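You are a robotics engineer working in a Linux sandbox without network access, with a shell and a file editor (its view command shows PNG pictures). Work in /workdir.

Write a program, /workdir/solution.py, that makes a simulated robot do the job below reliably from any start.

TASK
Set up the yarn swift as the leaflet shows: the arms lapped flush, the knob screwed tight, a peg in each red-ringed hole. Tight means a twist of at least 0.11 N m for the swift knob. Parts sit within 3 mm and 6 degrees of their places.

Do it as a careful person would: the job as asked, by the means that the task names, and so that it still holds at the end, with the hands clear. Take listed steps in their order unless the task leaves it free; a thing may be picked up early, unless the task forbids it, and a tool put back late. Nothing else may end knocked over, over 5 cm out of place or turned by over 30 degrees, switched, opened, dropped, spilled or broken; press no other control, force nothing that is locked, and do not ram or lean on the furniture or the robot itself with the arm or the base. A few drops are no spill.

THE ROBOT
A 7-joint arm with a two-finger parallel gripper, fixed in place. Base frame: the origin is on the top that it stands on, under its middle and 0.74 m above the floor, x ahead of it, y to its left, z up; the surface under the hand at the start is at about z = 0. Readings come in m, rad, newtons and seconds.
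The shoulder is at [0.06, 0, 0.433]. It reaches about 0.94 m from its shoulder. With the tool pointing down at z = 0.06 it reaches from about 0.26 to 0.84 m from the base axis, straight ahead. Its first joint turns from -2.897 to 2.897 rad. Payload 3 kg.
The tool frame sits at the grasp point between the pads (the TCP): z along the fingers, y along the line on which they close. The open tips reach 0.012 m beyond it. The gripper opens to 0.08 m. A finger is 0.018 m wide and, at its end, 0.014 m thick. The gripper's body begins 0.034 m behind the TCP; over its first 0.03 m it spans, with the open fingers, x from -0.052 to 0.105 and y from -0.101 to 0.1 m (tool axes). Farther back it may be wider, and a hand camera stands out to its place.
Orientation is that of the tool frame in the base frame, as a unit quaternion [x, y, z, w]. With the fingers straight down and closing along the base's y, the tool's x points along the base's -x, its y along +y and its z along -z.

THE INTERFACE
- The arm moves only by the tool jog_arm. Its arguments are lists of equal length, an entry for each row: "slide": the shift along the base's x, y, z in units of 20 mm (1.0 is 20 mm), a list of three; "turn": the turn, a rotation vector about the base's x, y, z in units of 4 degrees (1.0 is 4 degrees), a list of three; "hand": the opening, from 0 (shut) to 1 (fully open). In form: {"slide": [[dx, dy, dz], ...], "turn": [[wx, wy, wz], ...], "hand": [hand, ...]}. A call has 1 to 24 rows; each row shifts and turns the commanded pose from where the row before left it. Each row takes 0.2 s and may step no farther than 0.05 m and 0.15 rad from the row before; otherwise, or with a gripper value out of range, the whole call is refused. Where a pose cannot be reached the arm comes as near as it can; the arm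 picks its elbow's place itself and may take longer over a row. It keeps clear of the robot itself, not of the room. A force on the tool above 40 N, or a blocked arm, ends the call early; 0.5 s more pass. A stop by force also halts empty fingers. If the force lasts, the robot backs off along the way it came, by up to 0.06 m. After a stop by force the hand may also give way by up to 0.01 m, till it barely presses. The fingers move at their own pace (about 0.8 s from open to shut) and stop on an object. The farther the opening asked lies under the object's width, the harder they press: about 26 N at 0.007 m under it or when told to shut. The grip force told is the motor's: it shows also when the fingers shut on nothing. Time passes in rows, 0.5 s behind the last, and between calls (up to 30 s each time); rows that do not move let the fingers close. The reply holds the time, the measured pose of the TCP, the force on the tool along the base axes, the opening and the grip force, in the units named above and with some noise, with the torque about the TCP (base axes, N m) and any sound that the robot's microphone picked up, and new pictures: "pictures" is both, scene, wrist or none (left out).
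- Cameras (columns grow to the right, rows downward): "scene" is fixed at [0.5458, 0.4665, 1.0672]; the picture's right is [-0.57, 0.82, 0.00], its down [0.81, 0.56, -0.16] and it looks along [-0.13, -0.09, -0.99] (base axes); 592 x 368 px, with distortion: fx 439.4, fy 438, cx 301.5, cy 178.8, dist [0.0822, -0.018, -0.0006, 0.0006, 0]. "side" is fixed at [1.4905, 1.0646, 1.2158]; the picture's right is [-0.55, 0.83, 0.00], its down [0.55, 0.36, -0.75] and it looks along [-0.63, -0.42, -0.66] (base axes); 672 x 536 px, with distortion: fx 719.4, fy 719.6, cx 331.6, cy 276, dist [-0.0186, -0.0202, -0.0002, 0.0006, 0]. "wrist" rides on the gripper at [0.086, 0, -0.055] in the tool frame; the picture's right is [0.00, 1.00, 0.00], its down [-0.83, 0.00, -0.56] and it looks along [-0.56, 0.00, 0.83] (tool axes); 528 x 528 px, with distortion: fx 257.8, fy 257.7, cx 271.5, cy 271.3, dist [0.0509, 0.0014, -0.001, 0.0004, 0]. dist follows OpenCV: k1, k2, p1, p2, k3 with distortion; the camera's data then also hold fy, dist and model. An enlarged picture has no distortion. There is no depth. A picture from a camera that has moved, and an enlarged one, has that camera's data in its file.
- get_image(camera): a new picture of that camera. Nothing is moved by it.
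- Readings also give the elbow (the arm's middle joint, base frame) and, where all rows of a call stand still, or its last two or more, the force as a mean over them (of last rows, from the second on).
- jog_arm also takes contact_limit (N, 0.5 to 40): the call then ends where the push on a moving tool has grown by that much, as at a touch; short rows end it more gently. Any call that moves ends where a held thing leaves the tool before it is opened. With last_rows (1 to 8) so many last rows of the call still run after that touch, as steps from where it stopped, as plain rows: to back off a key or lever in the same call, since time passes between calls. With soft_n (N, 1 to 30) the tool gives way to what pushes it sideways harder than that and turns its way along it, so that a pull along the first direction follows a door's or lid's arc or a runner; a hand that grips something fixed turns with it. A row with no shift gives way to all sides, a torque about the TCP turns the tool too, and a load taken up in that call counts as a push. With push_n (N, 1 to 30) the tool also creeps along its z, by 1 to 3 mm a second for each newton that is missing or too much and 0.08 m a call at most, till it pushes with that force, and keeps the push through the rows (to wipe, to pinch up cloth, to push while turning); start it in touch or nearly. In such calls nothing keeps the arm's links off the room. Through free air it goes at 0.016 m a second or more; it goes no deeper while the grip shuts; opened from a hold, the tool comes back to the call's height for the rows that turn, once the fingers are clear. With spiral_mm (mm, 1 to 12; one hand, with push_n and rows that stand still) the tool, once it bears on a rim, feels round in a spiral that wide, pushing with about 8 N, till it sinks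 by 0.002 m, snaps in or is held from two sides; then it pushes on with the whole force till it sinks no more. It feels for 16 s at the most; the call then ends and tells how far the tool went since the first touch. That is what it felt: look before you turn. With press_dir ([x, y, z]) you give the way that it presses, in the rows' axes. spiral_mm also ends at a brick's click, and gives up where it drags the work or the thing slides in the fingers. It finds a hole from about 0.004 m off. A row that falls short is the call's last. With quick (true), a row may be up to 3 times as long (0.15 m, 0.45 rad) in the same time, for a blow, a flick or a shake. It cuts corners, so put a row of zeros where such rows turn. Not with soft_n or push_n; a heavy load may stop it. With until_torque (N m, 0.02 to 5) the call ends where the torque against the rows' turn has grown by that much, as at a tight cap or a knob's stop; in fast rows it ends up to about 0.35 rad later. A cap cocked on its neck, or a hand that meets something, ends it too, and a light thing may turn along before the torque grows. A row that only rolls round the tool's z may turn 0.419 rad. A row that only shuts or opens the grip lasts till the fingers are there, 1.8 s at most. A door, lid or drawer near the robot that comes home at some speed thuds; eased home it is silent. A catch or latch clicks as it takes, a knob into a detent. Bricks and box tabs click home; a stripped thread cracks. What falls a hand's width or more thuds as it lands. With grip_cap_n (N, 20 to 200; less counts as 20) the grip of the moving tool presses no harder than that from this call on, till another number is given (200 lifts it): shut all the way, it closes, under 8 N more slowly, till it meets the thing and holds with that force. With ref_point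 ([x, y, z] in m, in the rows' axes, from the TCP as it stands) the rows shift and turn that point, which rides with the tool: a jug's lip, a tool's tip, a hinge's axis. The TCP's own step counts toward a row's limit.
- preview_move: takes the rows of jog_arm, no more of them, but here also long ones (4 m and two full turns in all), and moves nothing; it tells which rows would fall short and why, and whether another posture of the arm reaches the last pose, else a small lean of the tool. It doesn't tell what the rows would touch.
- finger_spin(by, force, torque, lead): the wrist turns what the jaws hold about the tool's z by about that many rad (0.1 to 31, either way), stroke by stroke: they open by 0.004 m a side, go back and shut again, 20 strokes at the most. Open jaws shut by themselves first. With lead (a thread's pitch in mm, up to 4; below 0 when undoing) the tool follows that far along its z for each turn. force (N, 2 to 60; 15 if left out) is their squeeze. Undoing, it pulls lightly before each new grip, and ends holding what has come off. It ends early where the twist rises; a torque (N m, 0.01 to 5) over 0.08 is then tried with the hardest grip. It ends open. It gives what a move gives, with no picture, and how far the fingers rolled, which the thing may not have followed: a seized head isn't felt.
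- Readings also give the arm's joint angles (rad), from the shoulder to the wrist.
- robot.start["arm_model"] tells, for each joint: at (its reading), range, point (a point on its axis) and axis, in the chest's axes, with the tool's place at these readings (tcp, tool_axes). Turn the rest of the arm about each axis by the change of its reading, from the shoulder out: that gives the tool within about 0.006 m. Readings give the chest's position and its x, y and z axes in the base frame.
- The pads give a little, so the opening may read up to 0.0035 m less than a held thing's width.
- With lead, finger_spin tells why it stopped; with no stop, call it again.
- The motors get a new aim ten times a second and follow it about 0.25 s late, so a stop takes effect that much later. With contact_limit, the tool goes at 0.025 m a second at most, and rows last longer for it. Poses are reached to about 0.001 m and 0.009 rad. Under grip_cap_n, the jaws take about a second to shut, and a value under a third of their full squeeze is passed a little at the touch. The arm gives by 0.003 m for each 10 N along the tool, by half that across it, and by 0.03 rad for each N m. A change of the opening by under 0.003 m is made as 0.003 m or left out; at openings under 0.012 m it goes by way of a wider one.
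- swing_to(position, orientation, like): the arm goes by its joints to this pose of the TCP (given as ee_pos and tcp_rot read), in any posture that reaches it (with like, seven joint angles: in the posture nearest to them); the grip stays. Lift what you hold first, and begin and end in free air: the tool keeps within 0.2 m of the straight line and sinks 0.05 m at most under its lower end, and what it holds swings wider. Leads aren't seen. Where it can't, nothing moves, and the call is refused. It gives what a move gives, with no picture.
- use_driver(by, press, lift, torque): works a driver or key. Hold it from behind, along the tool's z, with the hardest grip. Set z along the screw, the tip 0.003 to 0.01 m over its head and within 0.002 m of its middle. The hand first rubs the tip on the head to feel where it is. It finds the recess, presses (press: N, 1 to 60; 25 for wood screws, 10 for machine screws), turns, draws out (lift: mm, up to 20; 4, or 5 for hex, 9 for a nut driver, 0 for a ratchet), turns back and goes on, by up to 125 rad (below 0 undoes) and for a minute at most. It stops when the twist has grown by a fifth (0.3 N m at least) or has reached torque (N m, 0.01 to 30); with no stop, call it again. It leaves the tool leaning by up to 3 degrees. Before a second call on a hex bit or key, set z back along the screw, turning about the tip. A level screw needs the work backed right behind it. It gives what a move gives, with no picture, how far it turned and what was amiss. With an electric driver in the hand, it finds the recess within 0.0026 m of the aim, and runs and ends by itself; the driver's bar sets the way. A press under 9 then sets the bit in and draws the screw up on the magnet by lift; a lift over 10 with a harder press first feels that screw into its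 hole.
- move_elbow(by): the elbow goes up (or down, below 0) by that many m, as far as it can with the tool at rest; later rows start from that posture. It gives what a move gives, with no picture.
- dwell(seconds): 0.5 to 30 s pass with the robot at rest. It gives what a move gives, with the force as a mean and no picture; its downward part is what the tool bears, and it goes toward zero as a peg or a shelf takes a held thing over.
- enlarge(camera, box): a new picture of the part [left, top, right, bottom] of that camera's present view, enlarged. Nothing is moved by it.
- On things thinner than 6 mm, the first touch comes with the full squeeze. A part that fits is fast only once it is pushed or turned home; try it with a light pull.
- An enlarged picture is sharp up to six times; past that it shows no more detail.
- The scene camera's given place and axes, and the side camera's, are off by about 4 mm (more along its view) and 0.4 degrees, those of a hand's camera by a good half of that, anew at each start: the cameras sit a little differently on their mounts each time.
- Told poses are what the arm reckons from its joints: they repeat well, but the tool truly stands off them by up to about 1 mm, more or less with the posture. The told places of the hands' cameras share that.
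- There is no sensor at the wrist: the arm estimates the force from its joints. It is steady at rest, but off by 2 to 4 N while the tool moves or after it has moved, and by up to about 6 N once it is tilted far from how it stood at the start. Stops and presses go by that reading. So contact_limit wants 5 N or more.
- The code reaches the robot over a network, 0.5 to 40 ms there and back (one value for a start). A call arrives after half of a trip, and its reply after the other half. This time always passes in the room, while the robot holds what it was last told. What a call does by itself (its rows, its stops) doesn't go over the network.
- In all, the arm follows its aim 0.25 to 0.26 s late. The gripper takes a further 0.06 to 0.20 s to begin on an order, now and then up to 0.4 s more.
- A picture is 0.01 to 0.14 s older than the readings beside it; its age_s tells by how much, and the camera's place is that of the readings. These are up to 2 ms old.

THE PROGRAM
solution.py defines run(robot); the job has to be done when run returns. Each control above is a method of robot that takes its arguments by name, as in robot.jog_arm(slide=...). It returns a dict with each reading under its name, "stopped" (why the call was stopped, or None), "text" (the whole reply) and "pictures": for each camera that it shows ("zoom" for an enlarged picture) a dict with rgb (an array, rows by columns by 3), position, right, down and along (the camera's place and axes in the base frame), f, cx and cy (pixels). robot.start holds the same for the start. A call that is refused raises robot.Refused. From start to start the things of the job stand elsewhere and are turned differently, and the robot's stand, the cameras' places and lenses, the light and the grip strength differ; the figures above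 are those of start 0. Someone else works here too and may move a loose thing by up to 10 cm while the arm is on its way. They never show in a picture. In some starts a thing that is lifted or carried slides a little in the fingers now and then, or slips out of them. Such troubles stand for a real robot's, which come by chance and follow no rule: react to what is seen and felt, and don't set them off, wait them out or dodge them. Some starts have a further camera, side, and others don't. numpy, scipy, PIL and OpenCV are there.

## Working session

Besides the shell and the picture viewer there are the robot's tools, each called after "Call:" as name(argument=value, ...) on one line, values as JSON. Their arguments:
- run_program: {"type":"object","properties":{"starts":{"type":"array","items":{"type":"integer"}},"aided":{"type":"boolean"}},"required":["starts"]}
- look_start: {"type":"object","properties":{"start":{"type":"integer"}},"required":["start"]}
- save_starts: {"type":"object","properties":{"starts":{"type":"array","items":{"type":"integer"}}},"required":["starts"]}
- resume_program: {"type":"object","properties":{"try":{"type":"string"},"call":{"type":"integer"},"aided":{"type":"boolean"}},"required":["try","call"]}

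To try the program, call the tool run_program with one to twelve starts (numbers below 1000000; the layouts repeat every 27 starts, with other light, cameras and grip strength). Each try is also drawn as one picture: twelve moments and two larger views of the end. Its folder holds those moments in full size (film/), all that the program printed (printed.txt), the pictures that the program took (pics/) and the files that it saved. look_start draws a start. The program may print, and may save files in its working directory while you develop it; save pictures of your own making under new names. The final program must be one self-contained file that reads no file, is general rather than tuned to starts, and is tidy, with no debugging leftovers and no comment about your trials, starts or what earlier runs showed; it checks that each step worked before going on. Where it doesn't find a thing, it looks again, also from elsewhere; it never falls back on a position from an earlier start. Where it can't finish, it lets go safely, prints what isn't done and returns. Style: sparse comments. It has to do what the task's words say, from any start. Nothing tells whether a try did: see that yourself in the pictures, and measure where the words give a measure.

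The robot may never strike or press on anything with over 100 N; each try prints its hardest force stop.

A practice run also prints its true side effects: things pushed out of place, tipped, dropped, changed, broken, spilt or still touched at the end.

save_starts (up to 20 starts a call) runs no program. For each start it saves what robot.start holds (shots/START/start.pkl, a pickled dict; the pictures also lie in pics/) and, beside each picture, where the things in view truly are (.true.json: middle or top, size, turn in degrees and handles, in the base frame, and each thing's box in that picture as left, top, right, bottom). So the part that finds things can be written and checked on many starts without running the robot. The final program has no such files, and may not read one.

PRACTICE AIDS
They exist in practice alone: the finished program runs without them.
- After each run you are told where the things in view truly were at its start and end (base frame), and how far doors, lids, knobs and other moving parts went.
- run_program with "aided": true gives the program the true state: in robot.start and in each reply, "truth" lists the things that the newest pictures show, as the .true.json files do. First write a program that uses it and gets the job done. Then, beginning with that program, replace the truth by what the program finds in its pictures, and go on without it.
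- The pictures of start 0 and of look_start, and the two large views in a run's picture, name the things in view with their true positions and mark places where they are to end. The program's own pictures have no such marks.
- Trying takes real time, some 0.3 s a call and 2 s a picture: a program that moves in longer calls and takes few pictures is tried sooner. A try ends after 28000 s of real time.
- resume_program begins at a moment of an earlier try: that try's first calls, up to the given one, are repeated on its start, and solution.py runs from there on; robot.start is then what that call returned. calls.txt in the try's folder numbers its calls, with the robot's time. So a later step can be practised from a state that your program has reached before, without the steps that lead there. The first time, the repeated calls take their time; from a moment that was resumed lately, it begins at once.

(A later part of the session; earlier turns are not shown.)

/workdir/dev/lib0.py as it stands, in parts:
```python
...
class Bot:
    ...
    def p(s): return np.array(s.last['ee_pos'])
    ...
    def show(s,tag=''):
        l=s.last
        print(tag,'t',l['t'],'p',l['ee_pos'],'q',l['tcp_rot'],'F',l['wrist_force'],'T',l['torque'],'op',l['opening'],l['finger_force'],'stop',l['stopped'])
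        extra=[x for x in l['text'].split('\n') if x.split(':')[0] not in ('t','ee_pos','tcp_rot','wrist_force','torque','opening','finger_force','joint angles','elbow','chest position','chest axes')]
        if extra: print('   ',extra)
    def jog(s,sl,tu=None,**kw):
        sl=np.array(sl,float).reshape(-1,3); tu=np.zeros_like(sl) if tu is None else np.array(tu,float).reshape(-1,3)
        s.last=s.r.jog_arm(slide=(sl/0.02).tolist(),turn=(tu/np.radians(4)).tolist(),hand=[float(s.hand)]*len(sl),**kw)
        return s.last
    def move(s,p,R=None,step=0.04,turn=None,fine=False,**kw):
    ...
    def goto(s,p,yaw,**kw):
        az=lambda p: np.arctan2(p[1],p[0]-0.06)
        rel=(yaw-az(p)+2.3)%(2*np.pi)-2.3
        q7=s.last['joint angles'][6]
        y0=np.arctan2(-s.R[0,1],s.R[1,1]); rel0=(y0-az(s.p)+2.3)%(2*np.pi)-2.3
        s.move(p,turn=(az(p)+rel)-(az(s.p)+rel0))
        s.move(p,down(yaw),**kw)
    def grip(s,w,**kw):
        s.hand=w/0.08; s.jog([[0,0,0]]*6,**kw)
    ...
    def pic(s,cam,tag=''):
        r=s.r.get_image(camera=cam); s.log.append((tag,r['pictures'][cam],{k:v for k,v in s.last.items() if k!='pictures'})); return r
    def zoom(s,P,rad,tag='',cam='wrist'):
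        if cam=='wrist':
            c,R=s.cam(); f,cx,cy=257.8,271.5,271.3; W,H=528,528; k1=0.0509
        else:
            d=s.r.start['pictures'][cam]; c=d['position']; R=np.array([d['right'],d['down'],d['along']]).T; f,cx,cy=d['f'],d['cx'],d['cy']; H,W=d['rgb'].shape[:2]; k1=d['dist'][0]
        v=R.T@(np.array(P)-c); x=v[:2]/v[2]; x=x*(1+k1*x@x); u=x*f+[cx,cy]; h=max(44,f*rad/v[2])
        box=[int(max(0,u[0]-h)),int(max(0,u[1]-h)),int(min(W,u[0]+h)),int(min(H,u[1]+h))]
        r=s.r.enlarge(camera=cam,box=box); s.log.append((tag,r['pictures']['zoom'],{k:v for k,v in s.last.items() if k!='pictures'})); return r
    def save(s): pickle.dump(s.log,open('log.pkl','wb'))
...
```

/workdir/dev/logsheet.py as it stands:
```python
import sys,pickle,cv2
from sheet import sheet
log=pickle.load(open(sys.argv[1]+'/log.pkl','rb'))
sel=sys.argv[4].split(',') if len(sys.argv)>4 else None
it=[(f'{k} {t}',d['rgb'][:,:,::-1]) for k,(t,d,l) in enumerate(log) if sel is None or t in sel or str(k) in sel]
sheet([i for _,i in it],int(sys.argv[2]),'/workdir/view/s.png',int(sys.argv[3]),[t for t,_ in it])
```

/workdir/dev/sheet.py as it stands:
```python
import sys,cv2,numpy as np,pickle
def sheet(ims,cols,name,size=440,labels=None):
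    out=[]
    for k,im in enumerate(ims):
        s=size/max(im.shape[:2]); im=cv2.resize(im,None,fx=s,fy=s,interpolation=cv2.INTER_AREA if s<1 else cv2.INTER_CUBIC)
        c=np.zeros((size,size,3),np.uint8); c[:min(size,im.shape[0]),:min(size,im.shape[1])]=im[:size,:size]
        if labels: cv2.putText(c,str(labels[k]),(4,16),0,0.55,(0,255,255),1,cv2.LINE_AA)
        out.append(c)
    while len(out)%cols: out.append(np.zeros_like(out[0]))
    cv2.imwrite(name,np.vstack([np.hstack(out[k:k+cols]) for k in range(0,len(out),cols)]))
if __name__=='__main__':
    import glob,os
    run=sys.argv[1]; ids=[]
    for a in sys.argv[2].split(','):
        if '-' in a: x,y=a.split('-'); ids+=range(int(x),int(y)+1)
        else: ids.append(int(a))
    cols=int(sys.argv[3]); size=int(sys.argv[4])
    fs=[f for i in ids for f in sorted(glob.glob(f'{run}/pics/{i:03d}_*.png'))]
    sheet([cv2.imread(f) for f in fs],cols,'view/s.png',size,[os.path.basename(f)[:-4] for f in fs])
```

View /workdir/view/s.png

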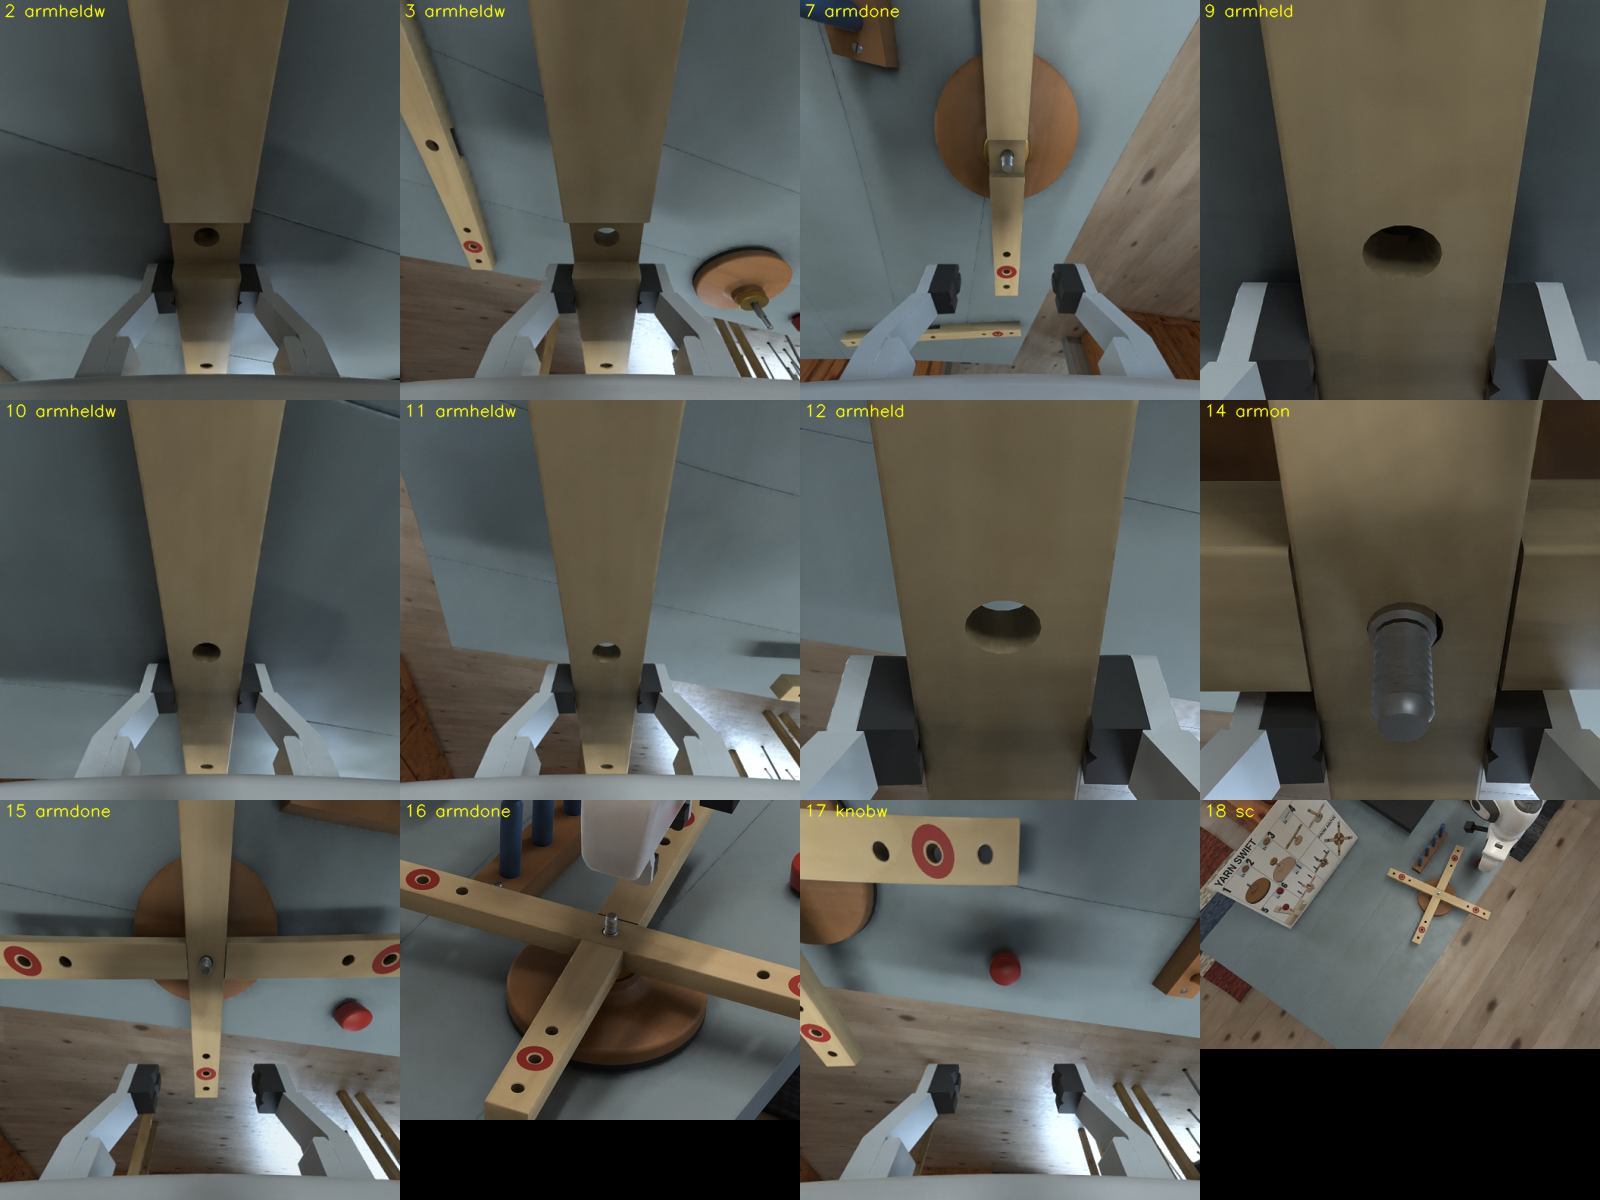

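```bash
cd /workdir; cat > dev/e4.py <<'E'
def lower(b,z,limit=6):
    d=z-b.p[2]; n=int(np.ceil(abs(d)/0.004))
    b.jog([[0,0,d/n]]*n,contact_limit=limit); b.show('lower')
def tr(b): print([ (t['name'],t['centre'],t['yaw'],t['tilt']) for t in b.last['truth'] if 'swift' in t['name'] or 'peg' in t['name']])
def run(robot):
    b=Bot(robot)
    F=np.array([0.2712,0.4196,0]); Z=np.array([0,0,1.]); U=lambda y:np.array([np.cos(y),np.sin(y),0])
    K=np.array([0.075,0.481,0]); y=np.radians(-80)
    b.goto(K+Z*0.16,y); b.grip(0.055); b.move(K+Z*0.07); b.zoom(K+Z*0.014,0.03,'knob'); b.move(K+Z*0.02,step=0.02,fine=True); b.zoom(K+Z*0.014,0.03,'knob'); b.grip(0); b.show('knob grip'); b.zoom(K+Z*0.014,0.03,'knobheld')
    b.move(K+Z*0.16,step=0.03); b.zoom(b.p-Z*0.006,0.03,'knobheld')
    y=np.radians(145)
    b.goto(F+Z*0.16,y); b.goto(F+Z*0.112,y,fine=True); b.zoom(b.p-Z*0.02,0.035,'knobover')
    lower(b,0.085,5); b.zoom(b.p-Z*0.01,0.035,'knobon')
    for k in range(4):
        b.last=robot.finger_spin(by=25,force=15,torque=0.16,lead=1.25); b.show('spin'); print(b.last.keys())
        b.hand=b.last['opening']/0.08
        b.zoom(b.p-Z*0.01,0.035,'spun'); b.last=b.pic('scene','sc') if 'ee_pos' in robot.get_image(camera='scene') else b.last; tr(b)
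        if b.last['stopped']: break
    b.save()
E
cat dev/lib0.py dev/e4.py > solution.py
```

```text
(no output)
```

Call:
resume_program(try="runs/006_start0", call=63, aided=true)

```text
start 0: the program ran to its end; ended at 269 s after 30 calls; force stops 0; side effects: none; picture: runs/007_start0/film.png
truly, at the start (base frame, m): swift foot middle [0.271, 0.42, 0.041], turned -177.0 degrees; thrust ring middle [0.298, 0.211, 0.005], turned 130.0 degrees; swift arm middle [0.558, 0.277, 0.009], turned 110.0 degrees; swift arm middle [0.714, 0.339, 0.009], turned -76.0 degrees; yarn peg middle [0.207, 0.3, 0.057], turned -180.0 degrees; yarn peg middle [0.162, 0.3, 0.057], turned -180.0 degrees; yarn peg middle [0.117, 0.3, 0.057], turned -180.0 degrees; yarn peg middle [0.072, 0.3, 0.057], turned -180.0 degrees; swift knob middle [0.075, 0.481, 0.014], turned 54.0 degrees; lantern cane middle [-0.12, 0.417, 0.047], turned -180.0 degrees; lantern cane middle [-0.12, 0.379, 0.047], turned -180.0 degrees; lantern cane middle [-0.12, 0.455, 0.047], turned -180.0 degrees; lantern cane middle [-0.12, 0.341, 0.047], turned -180.0 degrees; lantern cane middle [-0.12, 0.303, 0.047], turned -180.0 degrees; lantern cane middle [-0.12, 0.265, 0.047], turned -180.0 degrees
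truly, at the end (base frame, m): swift foot middle [0.271, 0.42, 0.041], turned -177.0 degrees; thrust ring middle [0.271, 0.42, 0.045], turned 123.0 degrees; swift arm middle [0.271, 0.42, 0.058], turned 10.0 degrees; swift arm middle [0.271, 0.42, 0.058], turned -81.0 degrees; yarn peg middle [0.207, 0.3, 0.057], turned -180.0 degrees; yarn peg middle [0.162, 0.3, 0.057], turned -180.0 degrees; yarn peg middle [0.117, 0.3, 0.057], turned -180.0 degrees; yarn peg middle [0.072, 0.3, 0.057], turned -180.0 degrees; swift knob middle [0.271, 0.42, 0.082], turned -80.0 degrees; lantern cane middle [-0.12, 0.417, 0.047], turned -180.0 degrees; lantern cane middle [-0.12, 0.455, 0.047], turned -180.0 degrees; lantern cane middle [-0.12, 0.379, 0.047], turned -180.0 degrees; lantern cane middle [-0.12, 0.341, 0.047], turned -180.0 degrees; lantern cane middle [-0.12, 0.303, 0.047], turned -180.0 degrees; lantern cane middle [-0.12, 0.265, 0.047], turned -180.0 degrees
 T [0.04, 0.05, -0.02] op 0.0507 0.1 stop None
    ['mean force: [0.42, -0.21, -0.89]', 'fingers rolled: 19.722', 'strokes: 7']
dict_keys(['stopped', 'text', 't', 'ee_pos', 'tcp_rot', 'wrist_force', 'mean force', 'torque', 'opening', 'finger_force', 'joint angles', 'elbow', 'chest position', 'chest axes', 'fingers rolled', 'strokes', 'truth', 'pictures'])
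[('swift foot', [0.271, 0.42, 0.041], -177.0, 0), ('swift arm', [0.271, 0.42, 0.058], 10.0, 0), ('swift arm', [0.271, 0.42, 0.058], -80.0, 180), ('yarn peg', [0.207, 0.3, 0.057], -180.0, 0), ('yarn peg', [0.162, 0.3, 0.057], -180.0, 0), ('yarn peg', [0.117, 0.3, 0.057], -180.0, 0), ('yarn peg', [0.072, 0.3, 0.057], -180.0, 0), ('swift knob', [0.271, 0.42, 0.085], -130.0, 0)]
spin t 244.1 p [0.2713, 0.4199, 0.0873] q [0.681, 0.732, -0.002, -0.002] F [0.6, -0.7, -0.1] T [0.08, 0.09, 0.08] op 0.0505 0.0 stop None
    ['mean force: [0.67, -0.78, -0.09]', 'fingers rolled: 15.708', 'strokes: 6']
dict_keys(['stopped', 'text', 't', 'ee_pos', 'tcp_rot', 'wrist_force', 'mean force', 'torque', 'opening', 'finger_force', 'joint angles', 'elbow', 'chest position', 'chest axes', 'fingers rolled', 'strokes', 'truth', 'pictures'])
[('swift foot', [0.271, 0.42, 0.041], -177.0, 0), ('swift arm', [0.271, 0.42, 0.058], 10.0, 0), ('swift arm', [0.271, 0.42, 0.058], -80.0, 180), ('yarn peg', [0.207, 0.3, 0.057], -180.0, 0), ('yarn peg', [0.162, 0.3, 0.057], -180.0, 0), ('yarn peg', [0.117, 0.3, 0.057], -180.0, 0), ('yarn peg', [0.072, 0.3, 0.057], -180.0, 0), ('swift knob', [0.271, 0.42, 0.082], 49.0, 0)]
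spin t 269.2 p [0.2712, 0.4198, 0.0863] q [-0.202, 0.979, -0.001, -0.003] F [-0.1, -0.8, -1.5] T [0.09, 0.01, -0.08] op 0.0507 0.0 stop the twist at the wrist rose to the torque asked for
    ['mean force: [0.09, -0.77, -1.57]', 'fingers rolled: 1.955', 'strokes: 3', 'stopped: the twist at the wrist rose to the torque asked for']
dict_keys(['stopped', 'text', 't', 'ee_pos', 'tcp_rot', 'wrist_force', 'mean force', 'torque', 'opening', 'finger_force', 'joint angles', 'elbow', 'chest position', 'chest axes', 'fingers rolled', 'strokes', 'truth', 'pictures'])
[('swift foot', [0.271, 0.42, 0.041], -177.0, 0), ('swift arm', [0.271, 0.42, 0.058], 10.0, 0), ('swift arm', [0.271, 0.42, 0.058], -81.0, 180), ('yarn peg', [0.207, 0.3, 0.057], -180.0, 0), ('yarn peg', [0.162, 0.3, 0.057], -180.0, 0), ('yarn peg', [0.117, 0.3, 0.057], -180.0, 0), ('yarn peg', [0.072, 0.3, 0.057], -180.0, 0), ('swift knob', [0.271, 0.42, 0.082], -80.0, 0)]
```

```bash
cd /workdir; grep -v "^dict_keys\|^\[(" runs/007_start0/printed.txt | cut -c1-220; python3 dev/logsheet.py runs/007_start0 5 360 knob,knobheld,knobover,knobon,spun; tail -3 runs/007_start0/calls.txt
```

```text
knob grip t 101.6 p [0.075, 0.4812, 0.0197] q [0.643, 0.766, -0.003, 0.001] F [1.6, 0.5, -0.2] T [0.06, 0.12, 0.03] op 0.0326 26.2 stop None
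    ['mean force: [1.54, 0.5, -0.24]', "joints allow a turn about the tool's z of: [4.712, -1.222]"]
lower t 114.9 p [0.2713, 0.42, 0.095] q [0.954, -0.299, 0.004, 0.0] F [0.4, -0.5, 0.2] T [-0.1, 0.19, 0.12] op 0.0326 25.7 stop stopped in row 6: the force on the tool changed by as much as was asked; the commanded pose 
    ["joints allow a turn about the tool's z of: [4.363, -2.967]", "stopped in row 6: the force on the tool changed by as much as was asked; the commanded pose now lies on the row's line, as far along as the tool got"]
spin t 181.2 p [0.2712, 0.4204, 0.0912] q [0.678, 0.735, -0.006, -0.001] F [0.5, -0.3, -0.9] T [0.04, 0.05, -0.02] op 0.0507 0.1 stop None
    ['mean force: [0.42, -0.21, -0.89]', 'fingers rolled: 19.722', 'strokes: 7']
spin t 244.1 p [0.2713, 0.4199, 0.0873] q [0.681, 0.732, -0.002, -0.002] F [0.6, -0.7, -0.1] T [0.08, 0.09, 0.08] op 0.0505 0.0 stop None
    ['mean force: [0.67, -0.78, -0.09]', 'fingers rolled: 15.708', 'strokes: 6']
spin t 269.2 p [0.2712, 0.4198, 0.0863] q [-0.202, 0.979, -0.001, -0.003] F [-0.1, -0.8, -1.5] T [0.09, 0.01, -0.08] op 0.0507 0.0 stop the twist at the wrist rose to the torque asked for
    ['mean force: [0.09, -0.77, -1.57]', 'fingers rolled: 1.955', 'strokes: 3', 'stopped: the twist at the wrist rose to the torque asked for']
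91 269.2 s finger_spin
92 269.2 s enlarge
93 269.3 s get_image
```

View /workdir/view/s.png

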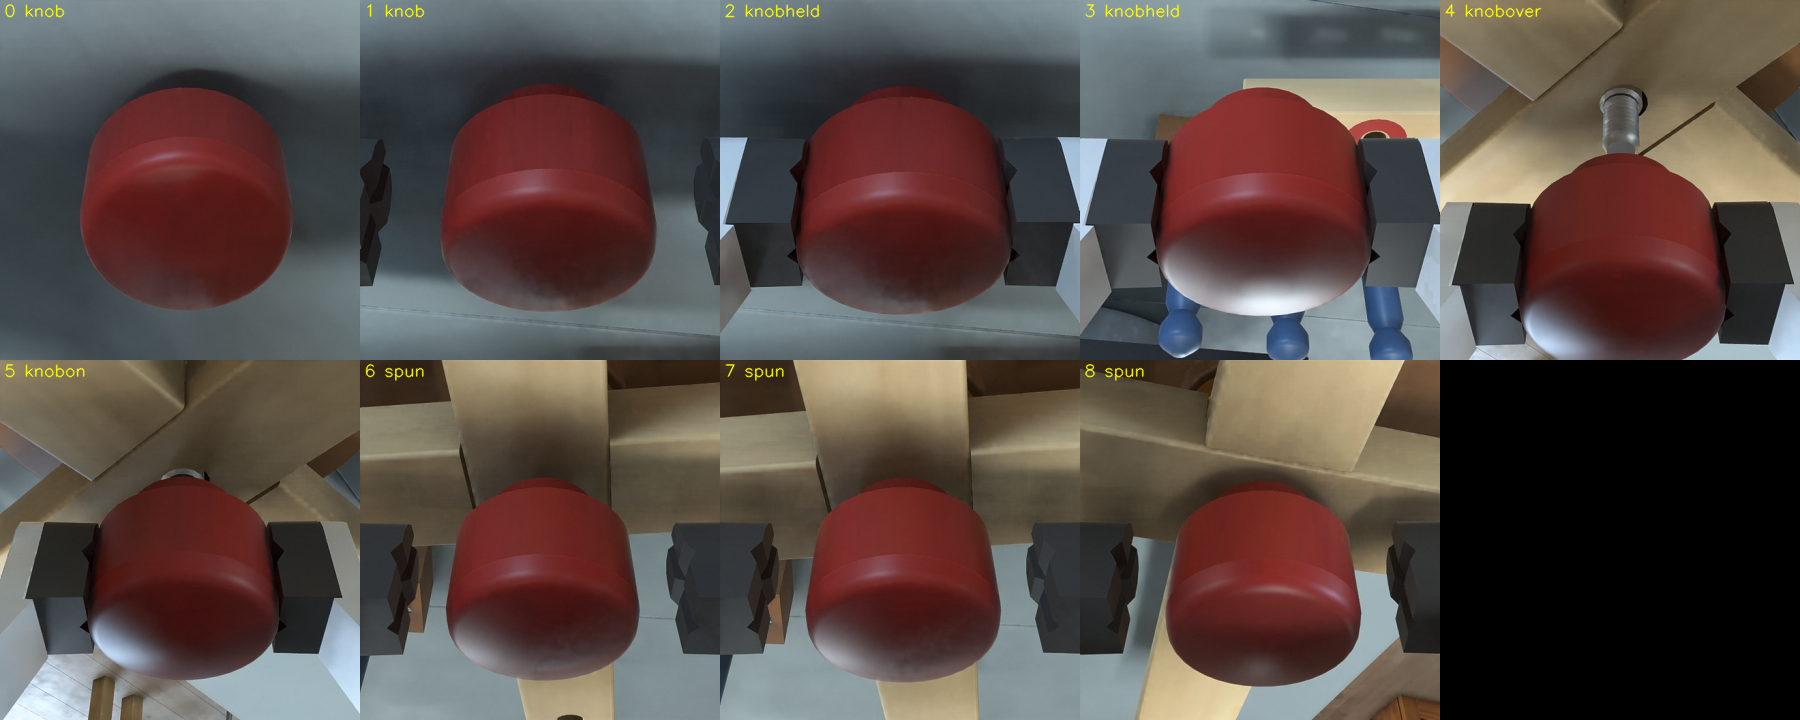

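```bash
cd /workdir; cat > dev/e5.py <<'E'
def lower(b,z,limit=6):
    d=z-b.p[2]; n=int(np.ceil(abs(d)/0.004))
    b.jog([[0,0,d/n]]*n,contact_limit=limit); b.show('lower')
def tr(b):
    r=b.r.get_image(camera='side'); print([ (t['name'][-4:],t['centre'],t['yaw'],t['tilt']) for t in r['truth'] if 'swift' in t['name'] or 'peg' in t['name']])
def run(robot):
    b=Bot(robot)
    F=np.array([0.2712,0.4196,0]); Z=np.array([0,0,1.]); U=lambda y:np.array([np.cos(y),np.sin(y),0])
    for tq in (0.2,0.25,0.32):
        b.last=robot.finger_spin(by=2,force=15,torque=tq,lead=1.25); b.show('spin'); tr(b)
    b.hand=b.last['opening']/0.08
    b.move(F+Z*0.2)
    P=np.array([0.207,0.3,0]); y=np.radians(180)
    b.goto(P+Z*0.2,y); b.grip(0.036); b.move(P+Z*0.135); b.zoom(P+Z*0.07,0.05,'peg'); b.move(P+Z*0.078,step=0.02,fine=True); b.grip(0); b.show('peg grip'); b.zoom(P+Z*0.06,0.05,'pegheld')
    b.move(P+Z*0.2,step=0.02); b.show('up'); b.zoom(b.p-Z*0.02,0.06,'pegheld'); b.zoom(b.p-Z*0.06,0.02,'pegtip'); b.pic('wrist','pegw')
    H=F+U(np.radians(10))*0.14
    b.goto(H+Z*0.2,y); b.goto(H+Z*0.146,y,fine=True); b.zoom(H+Z*0.07,0.02,'pegover')
    lower(b,0.11,5); b.zoom(H+Z*0.07,0.02,'pegon'); tr(b)
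    for k in range(4):
        b.jog([[0,0,-0.0007]]+[[0,0,0]]*3); b.show('push'); tr(b)
    b.zoom(H+Z*0.07,0.02,'pegon')
    b.grip(0.036); b.move(H+Z*0.2); b.zoom(H+Z*0.1,0.06,'pegdone'); b.zoom(H+Z*0.1,0.06,'pegdone','side'); tr(b)
    b.save()
E
cat dev/lib0.py dev/e5.py > solution.py
```

```text
(no output)
```

Call:
resume_program(try="runs/007_start0", call=93, aided=true)

```text
start 0: the program crashed; ended at 338 s after 26 calls; force stops 0; side effects: swift peg0 is still touched; picture: runs/008_start0/film.png
truly, at the start (base frame, m): swift foot middle [0.271, 0.42, 0.041], turned -177.0 degrees; thrust ring middle [0.298, 0.211, 0.005], turned 130.0 degrees; swift arm middle [0.558, 0.277, 0.009], turned 110.0 degrees; swift arm middle [0.714, 0.339, 0.009], turned -76.0 degrees; yarn peg middle [0.207, 0.3, 0.057], turned -180.0 degrees; yarn peg middle [0.162, 0.3, 0.057], turned -180.0 degrees; yarn peg middle [0.117, 0.3, 0.057], turned -180.0 degrees; yarn peg middle [0.072, 0.3, 0.057], turned -180.0 degrees; swift knob middle [0.075, 0.481, 0.014], turned 54.0 degrees; lantern cane middle [-0.12, 0.417, 0.047], turned -180.0 degrees; lantern cane middle [-0.12, 0.379, 0.047], turned -180.0 degrees; lantern cane middle [-0.12, 0.455, 0.047], turned -180.0 degrees; lantern cane middle [-0.12, 0.341, 0.047], turned -180.0 degrees; lantern cane middle [-0.12, 0.303, 0.047], turned -180.0 degrees; lantern cane middle [-0.12, 0.265, 0.047], turned -180.0 degrees
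truly, at the end (base frame, m): swift foot middle [0.271, 0.42, 0.041], turned -179.0 degrees; swift arm middle [0.271, 0.419, 0.058], turned 9.0 degrees; swift arm middle [0.271, 0.419, 0.058], turned -81.0 degrees; yarn peg middle [0.217, 0.306, 0.172], turned 177.0 degrees; yarn peg middle [0.162, 0.3, 0.057], turned -180.0 degrees; yarn peg middle [0.117, 0.3, 0.057], turned -180.0 degrees; yarn peg middle [0.072, 0.3, 0.057], turned -180.0 degrees; swift knob middle [0.271, 0.42, 0.082], turned -82.0 degrees; lantern cane middle [-0.12, 0.341, 0.047], turned -180.0 degrees; lantern cane middle [-0.12, 0.379, 0.047], turned -180.0 degrees; lantern cane middle [-0.12, 0.417, 0.047], turned -180.0 degrees; lantern cane middle [-0.12, 0.455, 0.047], turned -180.0 degrees; leaflet middle [0.459, -0.046, 0.133], turned -179.0 degrees
q [-0.185, 0.983, 0.0, -0.001] F [0.5, -0.7, -0.8] T [0.01, 0.08, -0.04] op 0.05 0.0 stop the twist at the wrist rose to the torque asked for
    ['mean force: [0.68, -0.63, -0.85]', 'fingers rolled: 0.035', 'strokes: 2', 'stopped: the twist at the wrist rose to the torque asked for']
[('foot', [0.271, 0.42, 0.041], -178.0, 0), (' arm', [0.271, 0.42, 0.058], 10.0, 0), (' arm', [0.271, 0.42, 0.058], -81.0, 180), ('knob', [0.271, 0.42, 0.082], -81.0, 0)]
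spin t 319.8 p [0.2715, 0.4191, 0.0859] q [0.592, 0.806, 0.0, -0.001] F [0.9, -0.6, -1.0] T [0.08, 0.19, -0.12] op 0.0503 0.0 stop the twist at the wrist rose to the torque asked for
    ['mean force: [0.88, -0.61, -0.95]', 'fingers rolled: 1.571', 'strokes: 4', 'stopped: the twist at the wrist rose to the torque asked for']
[('foot', [0.271, 0.42, 0.041], -179.0, 0), (' arm', [0.271, 0.419, 0.058], 9.0, 0), (' arm', [0.271, 0.419, 0.058], -81.0, 180), (' peg', [0.207, 0.3, 0.057], -180.0, 0), (' peg', [0.162, 0.3, 0.057], -180.0, 0), ('knob', [0.271, 0.42, 0.082], -82.0, 0)]
peg grip t 332.1 p [0.2071, 0.3007, 0.0785] q [0.728, 0.685, 0.0, 0.0] F [0.7, -1.2, -0.9] T [0.26, -0.05, -0.09] op 0.0153 26.4 stop None
    ['mean force: [0.81, -1.2, -1.0]', "joints allow a turn about the tool's z of: [0.524, -1.047]"]
up t 334.1 p [0.2075, 0.3001, 0.193] q [0.728, 0.685, -0.001, -0.001] F [1.8, -0.9, -1.2] T [0.13, 0.32, -0.05] op 0.0153 26.0 stop None
    ['out of reach, approached as far as the arm can: row 7 (row 7: joint 1, 7 at its end (1 is at the shoulder); short by 0.008 m and 0.0 rad)', "joints allow a turn about the tool's z of: [0.0, -5.934]"]
Traceback (most recent call last):
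  File "solution.py", line 79, in run
    b.goto(H+Z*0.2,y); b.goto(H+Z*0.146,y,fine=True); b.zoom(H+Z*0.07,0.02,'pegover')
                                                      ~~~~~~^^^^^^^^^^^^^^^^^^^^^^^^^
  File "solution.py", line 59, in zoom
    r=s.r.enlarge(camera=cam,box=box); s.log.append((tag,r['pictures']['zoom'],{k:v for k,v in s.last.items() if k!='pictures'})); return r
Refused: 757 is not a number from 0 to 528
```

```bash
cd /workdir; head -4 runs/008_start0/printed.txt | cut -c1-300; cat runs/008_start0/calls.txt | tail -32 | tr '\n' ';'; python3 - <<'E'
import pickle
log=pickle.load(open('/workdir/runs/007_start0/log.pkl','rb'))
for t,d,l in log: print(t,l['joint angles'],l['elbow'])
log=pickle.load(open('/workdir/runs/006_start0/log.pkl','rb'))
for t,d,l in log[::2]: print(t,l['joint angles'],l['elbow'])
E
```

```text
spin t 281.2 p [0.2714, 0.4199, 0.0864] q [-0.204, 0.979, -0.001, -0.003] F [0.3, -0.8, -0.7] T [0.06, 0.07, -0.07] op 0.0507 0.0 stop the twist at the wrist rose to the torque asked for
    ['mean force: [0.34, -0.89, -0.66]', 'fingers rolled: 0.0', 'strokes: 2', 'stopped: the twist at the wrist rose to the torque asked for']
[('foot', [0.271, 0.42, 0.041], -177.0, 0), (' arm', [0.271, 0.42, 0.058], 10.0, 0), (' arm', [0.271, 0.419, 0.058], -81.0, 180), ('knob', [0.271, 0.42, 0.082], -80.0, 0)]
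spin t 293.6 p [0.2716, 0.4201, 0.0862] q [-0.185, 0.983, 0.0, -0.001] F [0.5, -0.7, -0.8] T [0.01, 0.08, -0.04] op 0.05 0.0 stop the twist at the wrist rose to the torque asked for
87 181.3 s get_image;88 244.1 s finger_spin;89 244.2 s enlarge;90 244.2 s get_image;91 269.2 s finger_spin;92 269.2 s enlarge;93 269.3 s get_image;94 281.2 s finger_spin;95 281.2 s get_image;96 293.6 s finger_spin;97 293.7 s get_image;98 319.8 s finger_spin;99 319.9 s get_image;100 321.4 s jog_arm;101 322.8 s jog_arm;102 323.5 s jog_arm;103 325.5 s jog_arm;104 327.2 s jog_arm;105 327.2 s enlarge;106 328.8 s jog_arm;107 329.9 s jog_arm;108 332.1 s jog_arm;109 332.1 s enlarge;110 334.1 s jog_arm;111 334.1 s enlarge;112 334.2 s enlarge;113 334.2 s get_image;114 335.0 s jog_arm;115 335.7 s jog_arm;116 336.5 s jog_arm;117 337.2 s jog_arm;118 338.0 s jog_arm;knob [1.279, 0.637, 0.171, 2.335, -0.504, 0.208, -2.974] [0.119, 0.246, 0.639]
knob [1.342, 0.782, 0.101, 2.255, -0.553, 0.133, -2.923] [0.1161, 0.2748, 0.599]
knobheld [1.342, 0.782, 0.099, 2.255, -0.553, 0.131, -2.923] [0.116, 0.276, 0.5989]
knobheld [1.101, 0.387, 0.38, 2.429, -0.38, 0.382, -3.075] [0.1189, 0.184, 0.697]
knobover [1.215, 0.476, -0.082, 2.447, 0.143, 0.22, -1.531] [0.142, 0.2019, 0.6761]
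knobon [1.199, 0.531, -0.066, 2.428, 0.143, 0.187, -1.532] [0.149, 0.2129, 0.664]
spun [1.552, 0.59, -0.33, 2.368, 0.721, 0.288, 2.061] [0.0908, 0.24, 0.652]
spun [1.506, 0.592, -0.284, 2.374, 0.698, 0.253, 2.086] [0.0991, 0.24, 0.6512]
spun [1.107, 0.553, 0.0, 2.417, 0.017, 0.175, 0.681] [0.1661, 0.211, 0.658]
ringdone [1.457, 0.353, -0.3, 2.478, 0.307, 0.333, -0.864] [0.1051, 0.1789, 0.702]
armheldw [0.766, 0.915, -0.164, 1.936, 0.414, 0.328, -1.649] [0.2849, 0.198, 0.562]
armheld [0.901, 0.56, -0.323, 2.1, 0.339, 0.534, -1.592] [0.226, 0.1669, 0.6588]
armon [1.543, 0.712, -0.353, 2.264, 0.876, 0.295, 0.241] [0.0962, 0.2639, 0.6209]
armdone [1.733, 0.459, -0.593, 2.391, 0.625, 0.433, 0.431] [0.073, 0.2059, 0.6861]
armheldw [0.67, 1.333, -0.239, 1.03, 0.311, 0.815, -1.419] [0.3281, 0.187, 0.4301]
armheld [0.737, 0.993, -0.307, 1.286, 0.319, 0.911, -1.449] [0.3051, 0.1881, 0.5401]
armon [1.342, 0.665, -0.133, 2.295, 0.408, 0.204, -0.902] [0.1289, 0.2501, 0.6311]
armdone [1.45, 0.393, -0.271, 2.398, 0.276, 0.379, -0.798] [0.105, 0.1901, 0.6939]
sc [1.784, 0.361, -0.209, 2.445, 0.236, 0.346, -0.38] [0.0368, 0.187, 0.7]
```

View /workdir/runs/008_start0/film.png

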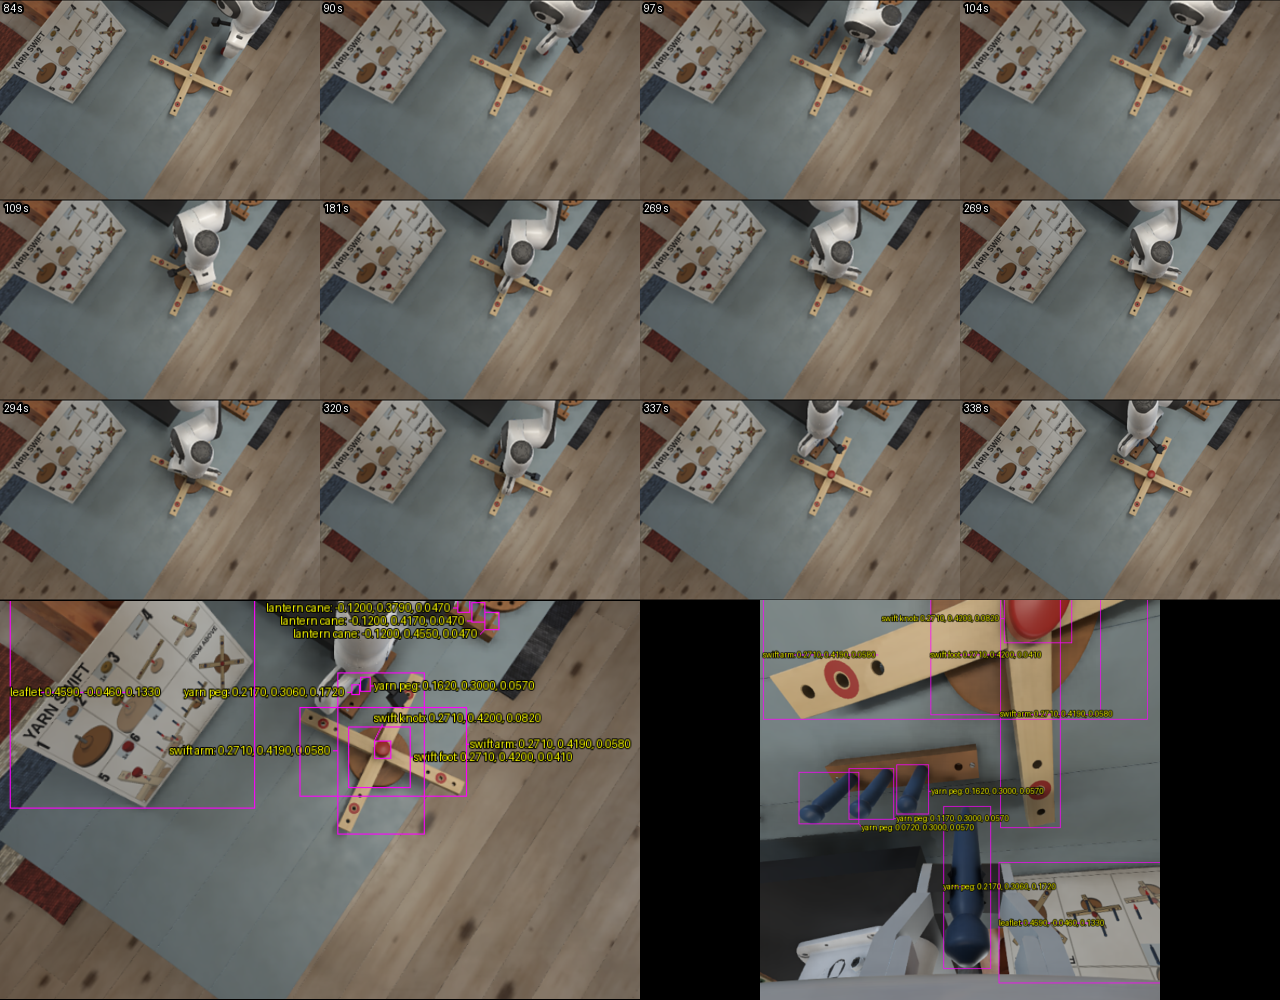

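```bash
cd /workdir; python3 - <<'E'
s=open('dev/lib0.py').read()
s=s.replace("rel0=(y0-az(s.p)+2.3)%(2*np.pi)-2.3","rel0=(y0-az(s.p)+q7+np.pi)%(2*np.pi)-np.pi-q7")
open('dev/lib0.py','w').write(s)
s=open('dev/e5.py').read()
s=s.replace("""    for tq in (0.2,0.25,0.32):
        b.last=robot.finger_spin(by=2,force=15,torque=tq,lead=1.25); b.show('spin'); tr(b)
""","").replace("    b.move(F+Z*0.2)\n","    b.move(F+Z*0.2); b.goto(F+Z*0.2,1.5); print(b.last['joint angles']); b.last=robot.move_elbow(by=0.2); b.show('elbow'); print(b.last['joint angles'])\n")
s=s.replace("H=F+U(np.radians(10))*0.14","H=F+U(np.radians(9.6))*0.14")
open('dev/e5.py','w').write(s)
E
cat dev/lib0.py dev/e5.py > solution.py
```

```text
(no output)
```

Call:
resume_program(try="runs/007_start0", call=93, aided=true)

```text
start 0: the program crashed; ended at 311 s after 38 calls; force stops 0; side effects: none; picture: runs/009_start0/film.png
truly, at the start (base frame, m): swift foot middle [0.271, 0.42, 0.041], turned -177.0 degrees; thrust ring middle [0.298, 0.211, 0.005], turned 130.0 degrees; swift arm middle [0.558, 0.277, 0.009], turned 110.0 degrees; swift arm middle [0.714, 0.339, 0.009], turned -76.0 degrees; yarn peg middle [0.207, 0.3, 0.057], turned -180.0 degrees; yarn peg middle [0.162, 0.3, 0.057], turned -180.0 degrees; yarn peg middle [0.117, 0.3, 0.057], turned -180.0 degrees; yarn peg middle [0.072, 0.3, 0.057], turned -180.0 degrees; swift knob middle [0.075, 0.481, 0.014], turned 54.0 degrees; lantern cane middle [-0.12, 0.417, 0.047], turned -180.0 degrees; lantern cane middle [-0.12, 0.379, 0.047], turned -180.0 degrees; lantern cane middle [-0.12, 0.455, 0.047], turned -180.0 degrees; lantern cane middle [-0.12, 0.341, 0.047], turned -180.0 degrees; lantern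 cane middle [-0.12, 0.303, 0.047], turned -180.0 degrees; lantern cane middle [-0.12, 0.265, 0.047], turned -180.0 degrees
truly, at the end (base frame, m): swift foot middle [0.271, 0.42, 0.041], turned -177.0 degrees; thrust ring middle [0.271, 0.42, 0.045], turned 123.0 degrees; swift arm middle [0.271, 0.42, 0.058], turned 9.0 degrees; swift arm middle [0.271, 0.42, 0.058], turned -81.0 degrees; yarn peg middle [0.409, 0.443, 0.1], turned 180.0 degrees; yarn peg middle [0.162, 0.3, 0.057], turned -180.0 degrees; yarn peg middle [0.117, 0.3, 0.057], turned -180.0 degrees; yarn peg middle [0.072, 0.3, 0.057], turned -180.0 degrees; swift knob middle [0.271, 0.42, 0.082], turned -80.0 degrees
"]
[('foot', [0.271, 0.42, 0.041], -177.0, 0), (' arm', [0.271, 0.42, 0.059], 9.0, 4), (' arm', [0.271, 0.42, 0.059], -81.0, 176), (' peg', [0.409, 0.443, 0.093], 180.0, 0), (' peg', [0.162, 0.3, 0.057], -180.0, 0), ('knob', [0.271, 0.42, 0.082], -80.0, 0)]
push t 303.6 p [0.4096, 0.4421, 0.1138] q [1.0, 0.001, 0.001, 0.001] F [0.9, -1.1, 3.3] T [0.21, 0.18, -0.15] op 0.0154 25.8 stop None
    ['mean force: [0.88, -1.13, 3.22]', "joints allow a turn about the tool's z of: [5.061, -2.094]"]
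[('foot', [0.271, 0.42, 0.041], -177.0, 0), (' arm', [0.271, 0.42, 0.059], 9.0, 4), (' arm', [0.271, 0.42, 0.059], -81.0, 176), (' peg', [0.409, 0.443, 0.093], 180.0, 0), (' peg', [0.162, 0.3, 0.057], -180.0, 0), ('knob', [0.271, 0.42, 0.082], -80.0, 0)]
push t 305.0 p [0.4096, 0.4423, 0.1134] q [1.0, 0.001, 0.001, 0.001] F [0.8, -1.1, 4.3] T [0.18, 0.15, -0.08] op 0.0154 26.0 stop None
    ['mean force: [0.82, -1.14, 4.36]', "joints allow a turn about the tool's z of: [5.061, -2.094]"]
[('foot', [0.271, 0.42, 0.041], -177.0, 0), (' arm', [0.271, 0.42, 0.059], 9.0, 4), (' arm', [0.271, 0.42, 0.059], -81.0, 176), (' peg', [0.41, 0.443, 0.092], 180.0, 0), (' peg', [0.162, 0.3, 0.057], -180.0, 0), ('knob', [0.271, 0.42, 0.082], -80.0, 0)]
push t 306.4 p [0.4096, 0.4425, 0.1132] q [1.0, 0.001, 0.001, 0.001] F [0.8, -1.1, 5.2] T [0.2, 0.17, -0.07] op 0.0154 26.3 stop None
    ['mean force: [0.7, -1.14, 5.17]', "joints allow a turn about the tool's z of: [5.061, -2.094]"]
[('foot', [0.271, 0.42, 0.041], -177.0, 0), (' arm', [0.271, 0.42, 0.059], 9.0, 4), (' arm', [0.271, 0.42, 0.059], -81.0, 176), (' peg', [0.41, 0.443, 0.092], 180.0, 0), (' peg', [0.162, 0.3, 0.057], -180.0, 0), ('knob', [0.271, 0.42, 0.082], -80.0, 0)]
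Traceback (most recent call last):
  File "solution.py", line 82, in run
    b.grip(0.036); b.move(H+Z*0.2); b.zoom(H+Z*0.1,0.06,'pegdone'); b.zoom(H+Z*0.1,0.06,'pegdone','side'); tr(b)
                                                                    ~~~~~~^^^^^^^^^^^^^^^^^^^^^^^^^^^^^^^
  File "solution.py", line 56, in zoom
    d=s.r.start['pictures'][cam]; c=d['position']; R=np.array([d['right'],d['down'],d['along']]).T; f,cx,cy=d['f'],d['cx'],d['cy']; H,W=d['rgb'].shape[:2]; k1=d['dist'][0]
      ~~~~~~~~~~~~~~~~~~~~~^^^^^
KeyError: 'side'
```

```bash
cd /workdir; grep -v "^    \[" runs/009_start0/printed.txt | head -11| cut -c1-250; ls runs/009_start0/pics/*.png | xargs -n1 basename | tail -12| tr '\n' ' '; python3 dev/sheet.py runs/009_start0 100-135 5 360
```

```text
[0.918, 0.225, 0.173, 2.496, -0.099, 0.433, -0.325]
elbow t 275.6 p [0.2712, 0.4197, 0.1997] q [-0.682, 0.731, -0.002, -0.002] F [1.2, 0.0, -0.9] T [0.08, 0.19, -0.11] op 0.0507 0.1 stop None
[0.918, 0.225, 0.173, 2.496, -0.099, 0.433, -0.325]
peg grip t 288.4 p [0.2073, 0.2998, 0.0781] q [1.0, 0.001, 0.004, 0.001] F [1.4, -1.6, -1.3] T [0.11, 0.16, -0.23] op 0.0154 25.6 stop None
up t 290.8 p [0.2068, 0.2999, 0.1997] q [1.0, 0.001, 0.003, 0.001] F [0.2, -0.1, -0.9] T [-0.01, 0.15, -0.06] op 0.0154 26.1 stop None
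lower t 300.7 p [0.4096, 0.4436, 0.1144] q [1.0, 0.001, 0.001, 0.002] F [0.8, -0.8, 2.8] T [0.07, 0.11, -0.11] op 0.0154 25.9 stop stopped in row 9: the force on the tool changed by as much as was asked; the commanded pose now lies on the row's line,
[('foot', [0.271, 0.42, 0.041], -177.0, 0), (' arm', [0.271, 0.42, 0.059], 10.0, 3), (' arm', [0.271, 0.42, 0.059], -80.0, 177), (' peg', [0.409, 0.444, 0.093], -180.0, 0), (' peg', [0.162, 0.3, 0.057], -180.0, 0), ('knob', [0.271, 0.42, 0.082], -80.
push t 302.1 p [0.4096, 0.4421, 0.1138] q [1.0, 0.001, 0.001, 0.001] F [0.7, -1.2, 3.1] T [0.22, 0.15, -0.16] op 0.0154 25.8 stop None
[('foot', [0.271, 0.42, 0.041], -177.0, 0), (' arm', [0.271, 0.42, 0.059], 9.0, 4), (' arm', [0.271, 0.42, 0.059], -81.0, 176), (' peg', [0.409, 0.443, 0.093], 180.0, 0), (' peg', [0.162, 0.3, 0.057], -180.0, 0), ('knob', [0.271, 0.42, 0.082], -80.0,
push t 303.6 p [0.4096, 0.4421, 0.1138] q [1.0, 0.001, 0.001, 0.001] F [0.9, -1.1, 3.3] T [0.21, 0.18, -0.15] op 0.0154 25.8 stop None
[('foot', [0.271, 0.42, 0.041], -177.0, 0), (' arm', [0.271, 0.42, 0.059], 9.0, 4), (' arm', [0.271, 0.42, 0.059], -81.0, 176), (' peg', [0.409, 0.443, 0.093], 180.0, 0), (' peg', [0.162, 0.3, 0.057], -180.0, 0), ('knob', [0.271, 0.42, 0.082], -80.0,
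133_zoom.png 134_zoom.png 135_wrist.png 141_zoom.png 144_zoom.png 145_side.png 147_side.png 149_side.png 151_side.png 153_side.png 154_zoom.png 157_zoom.png 
```

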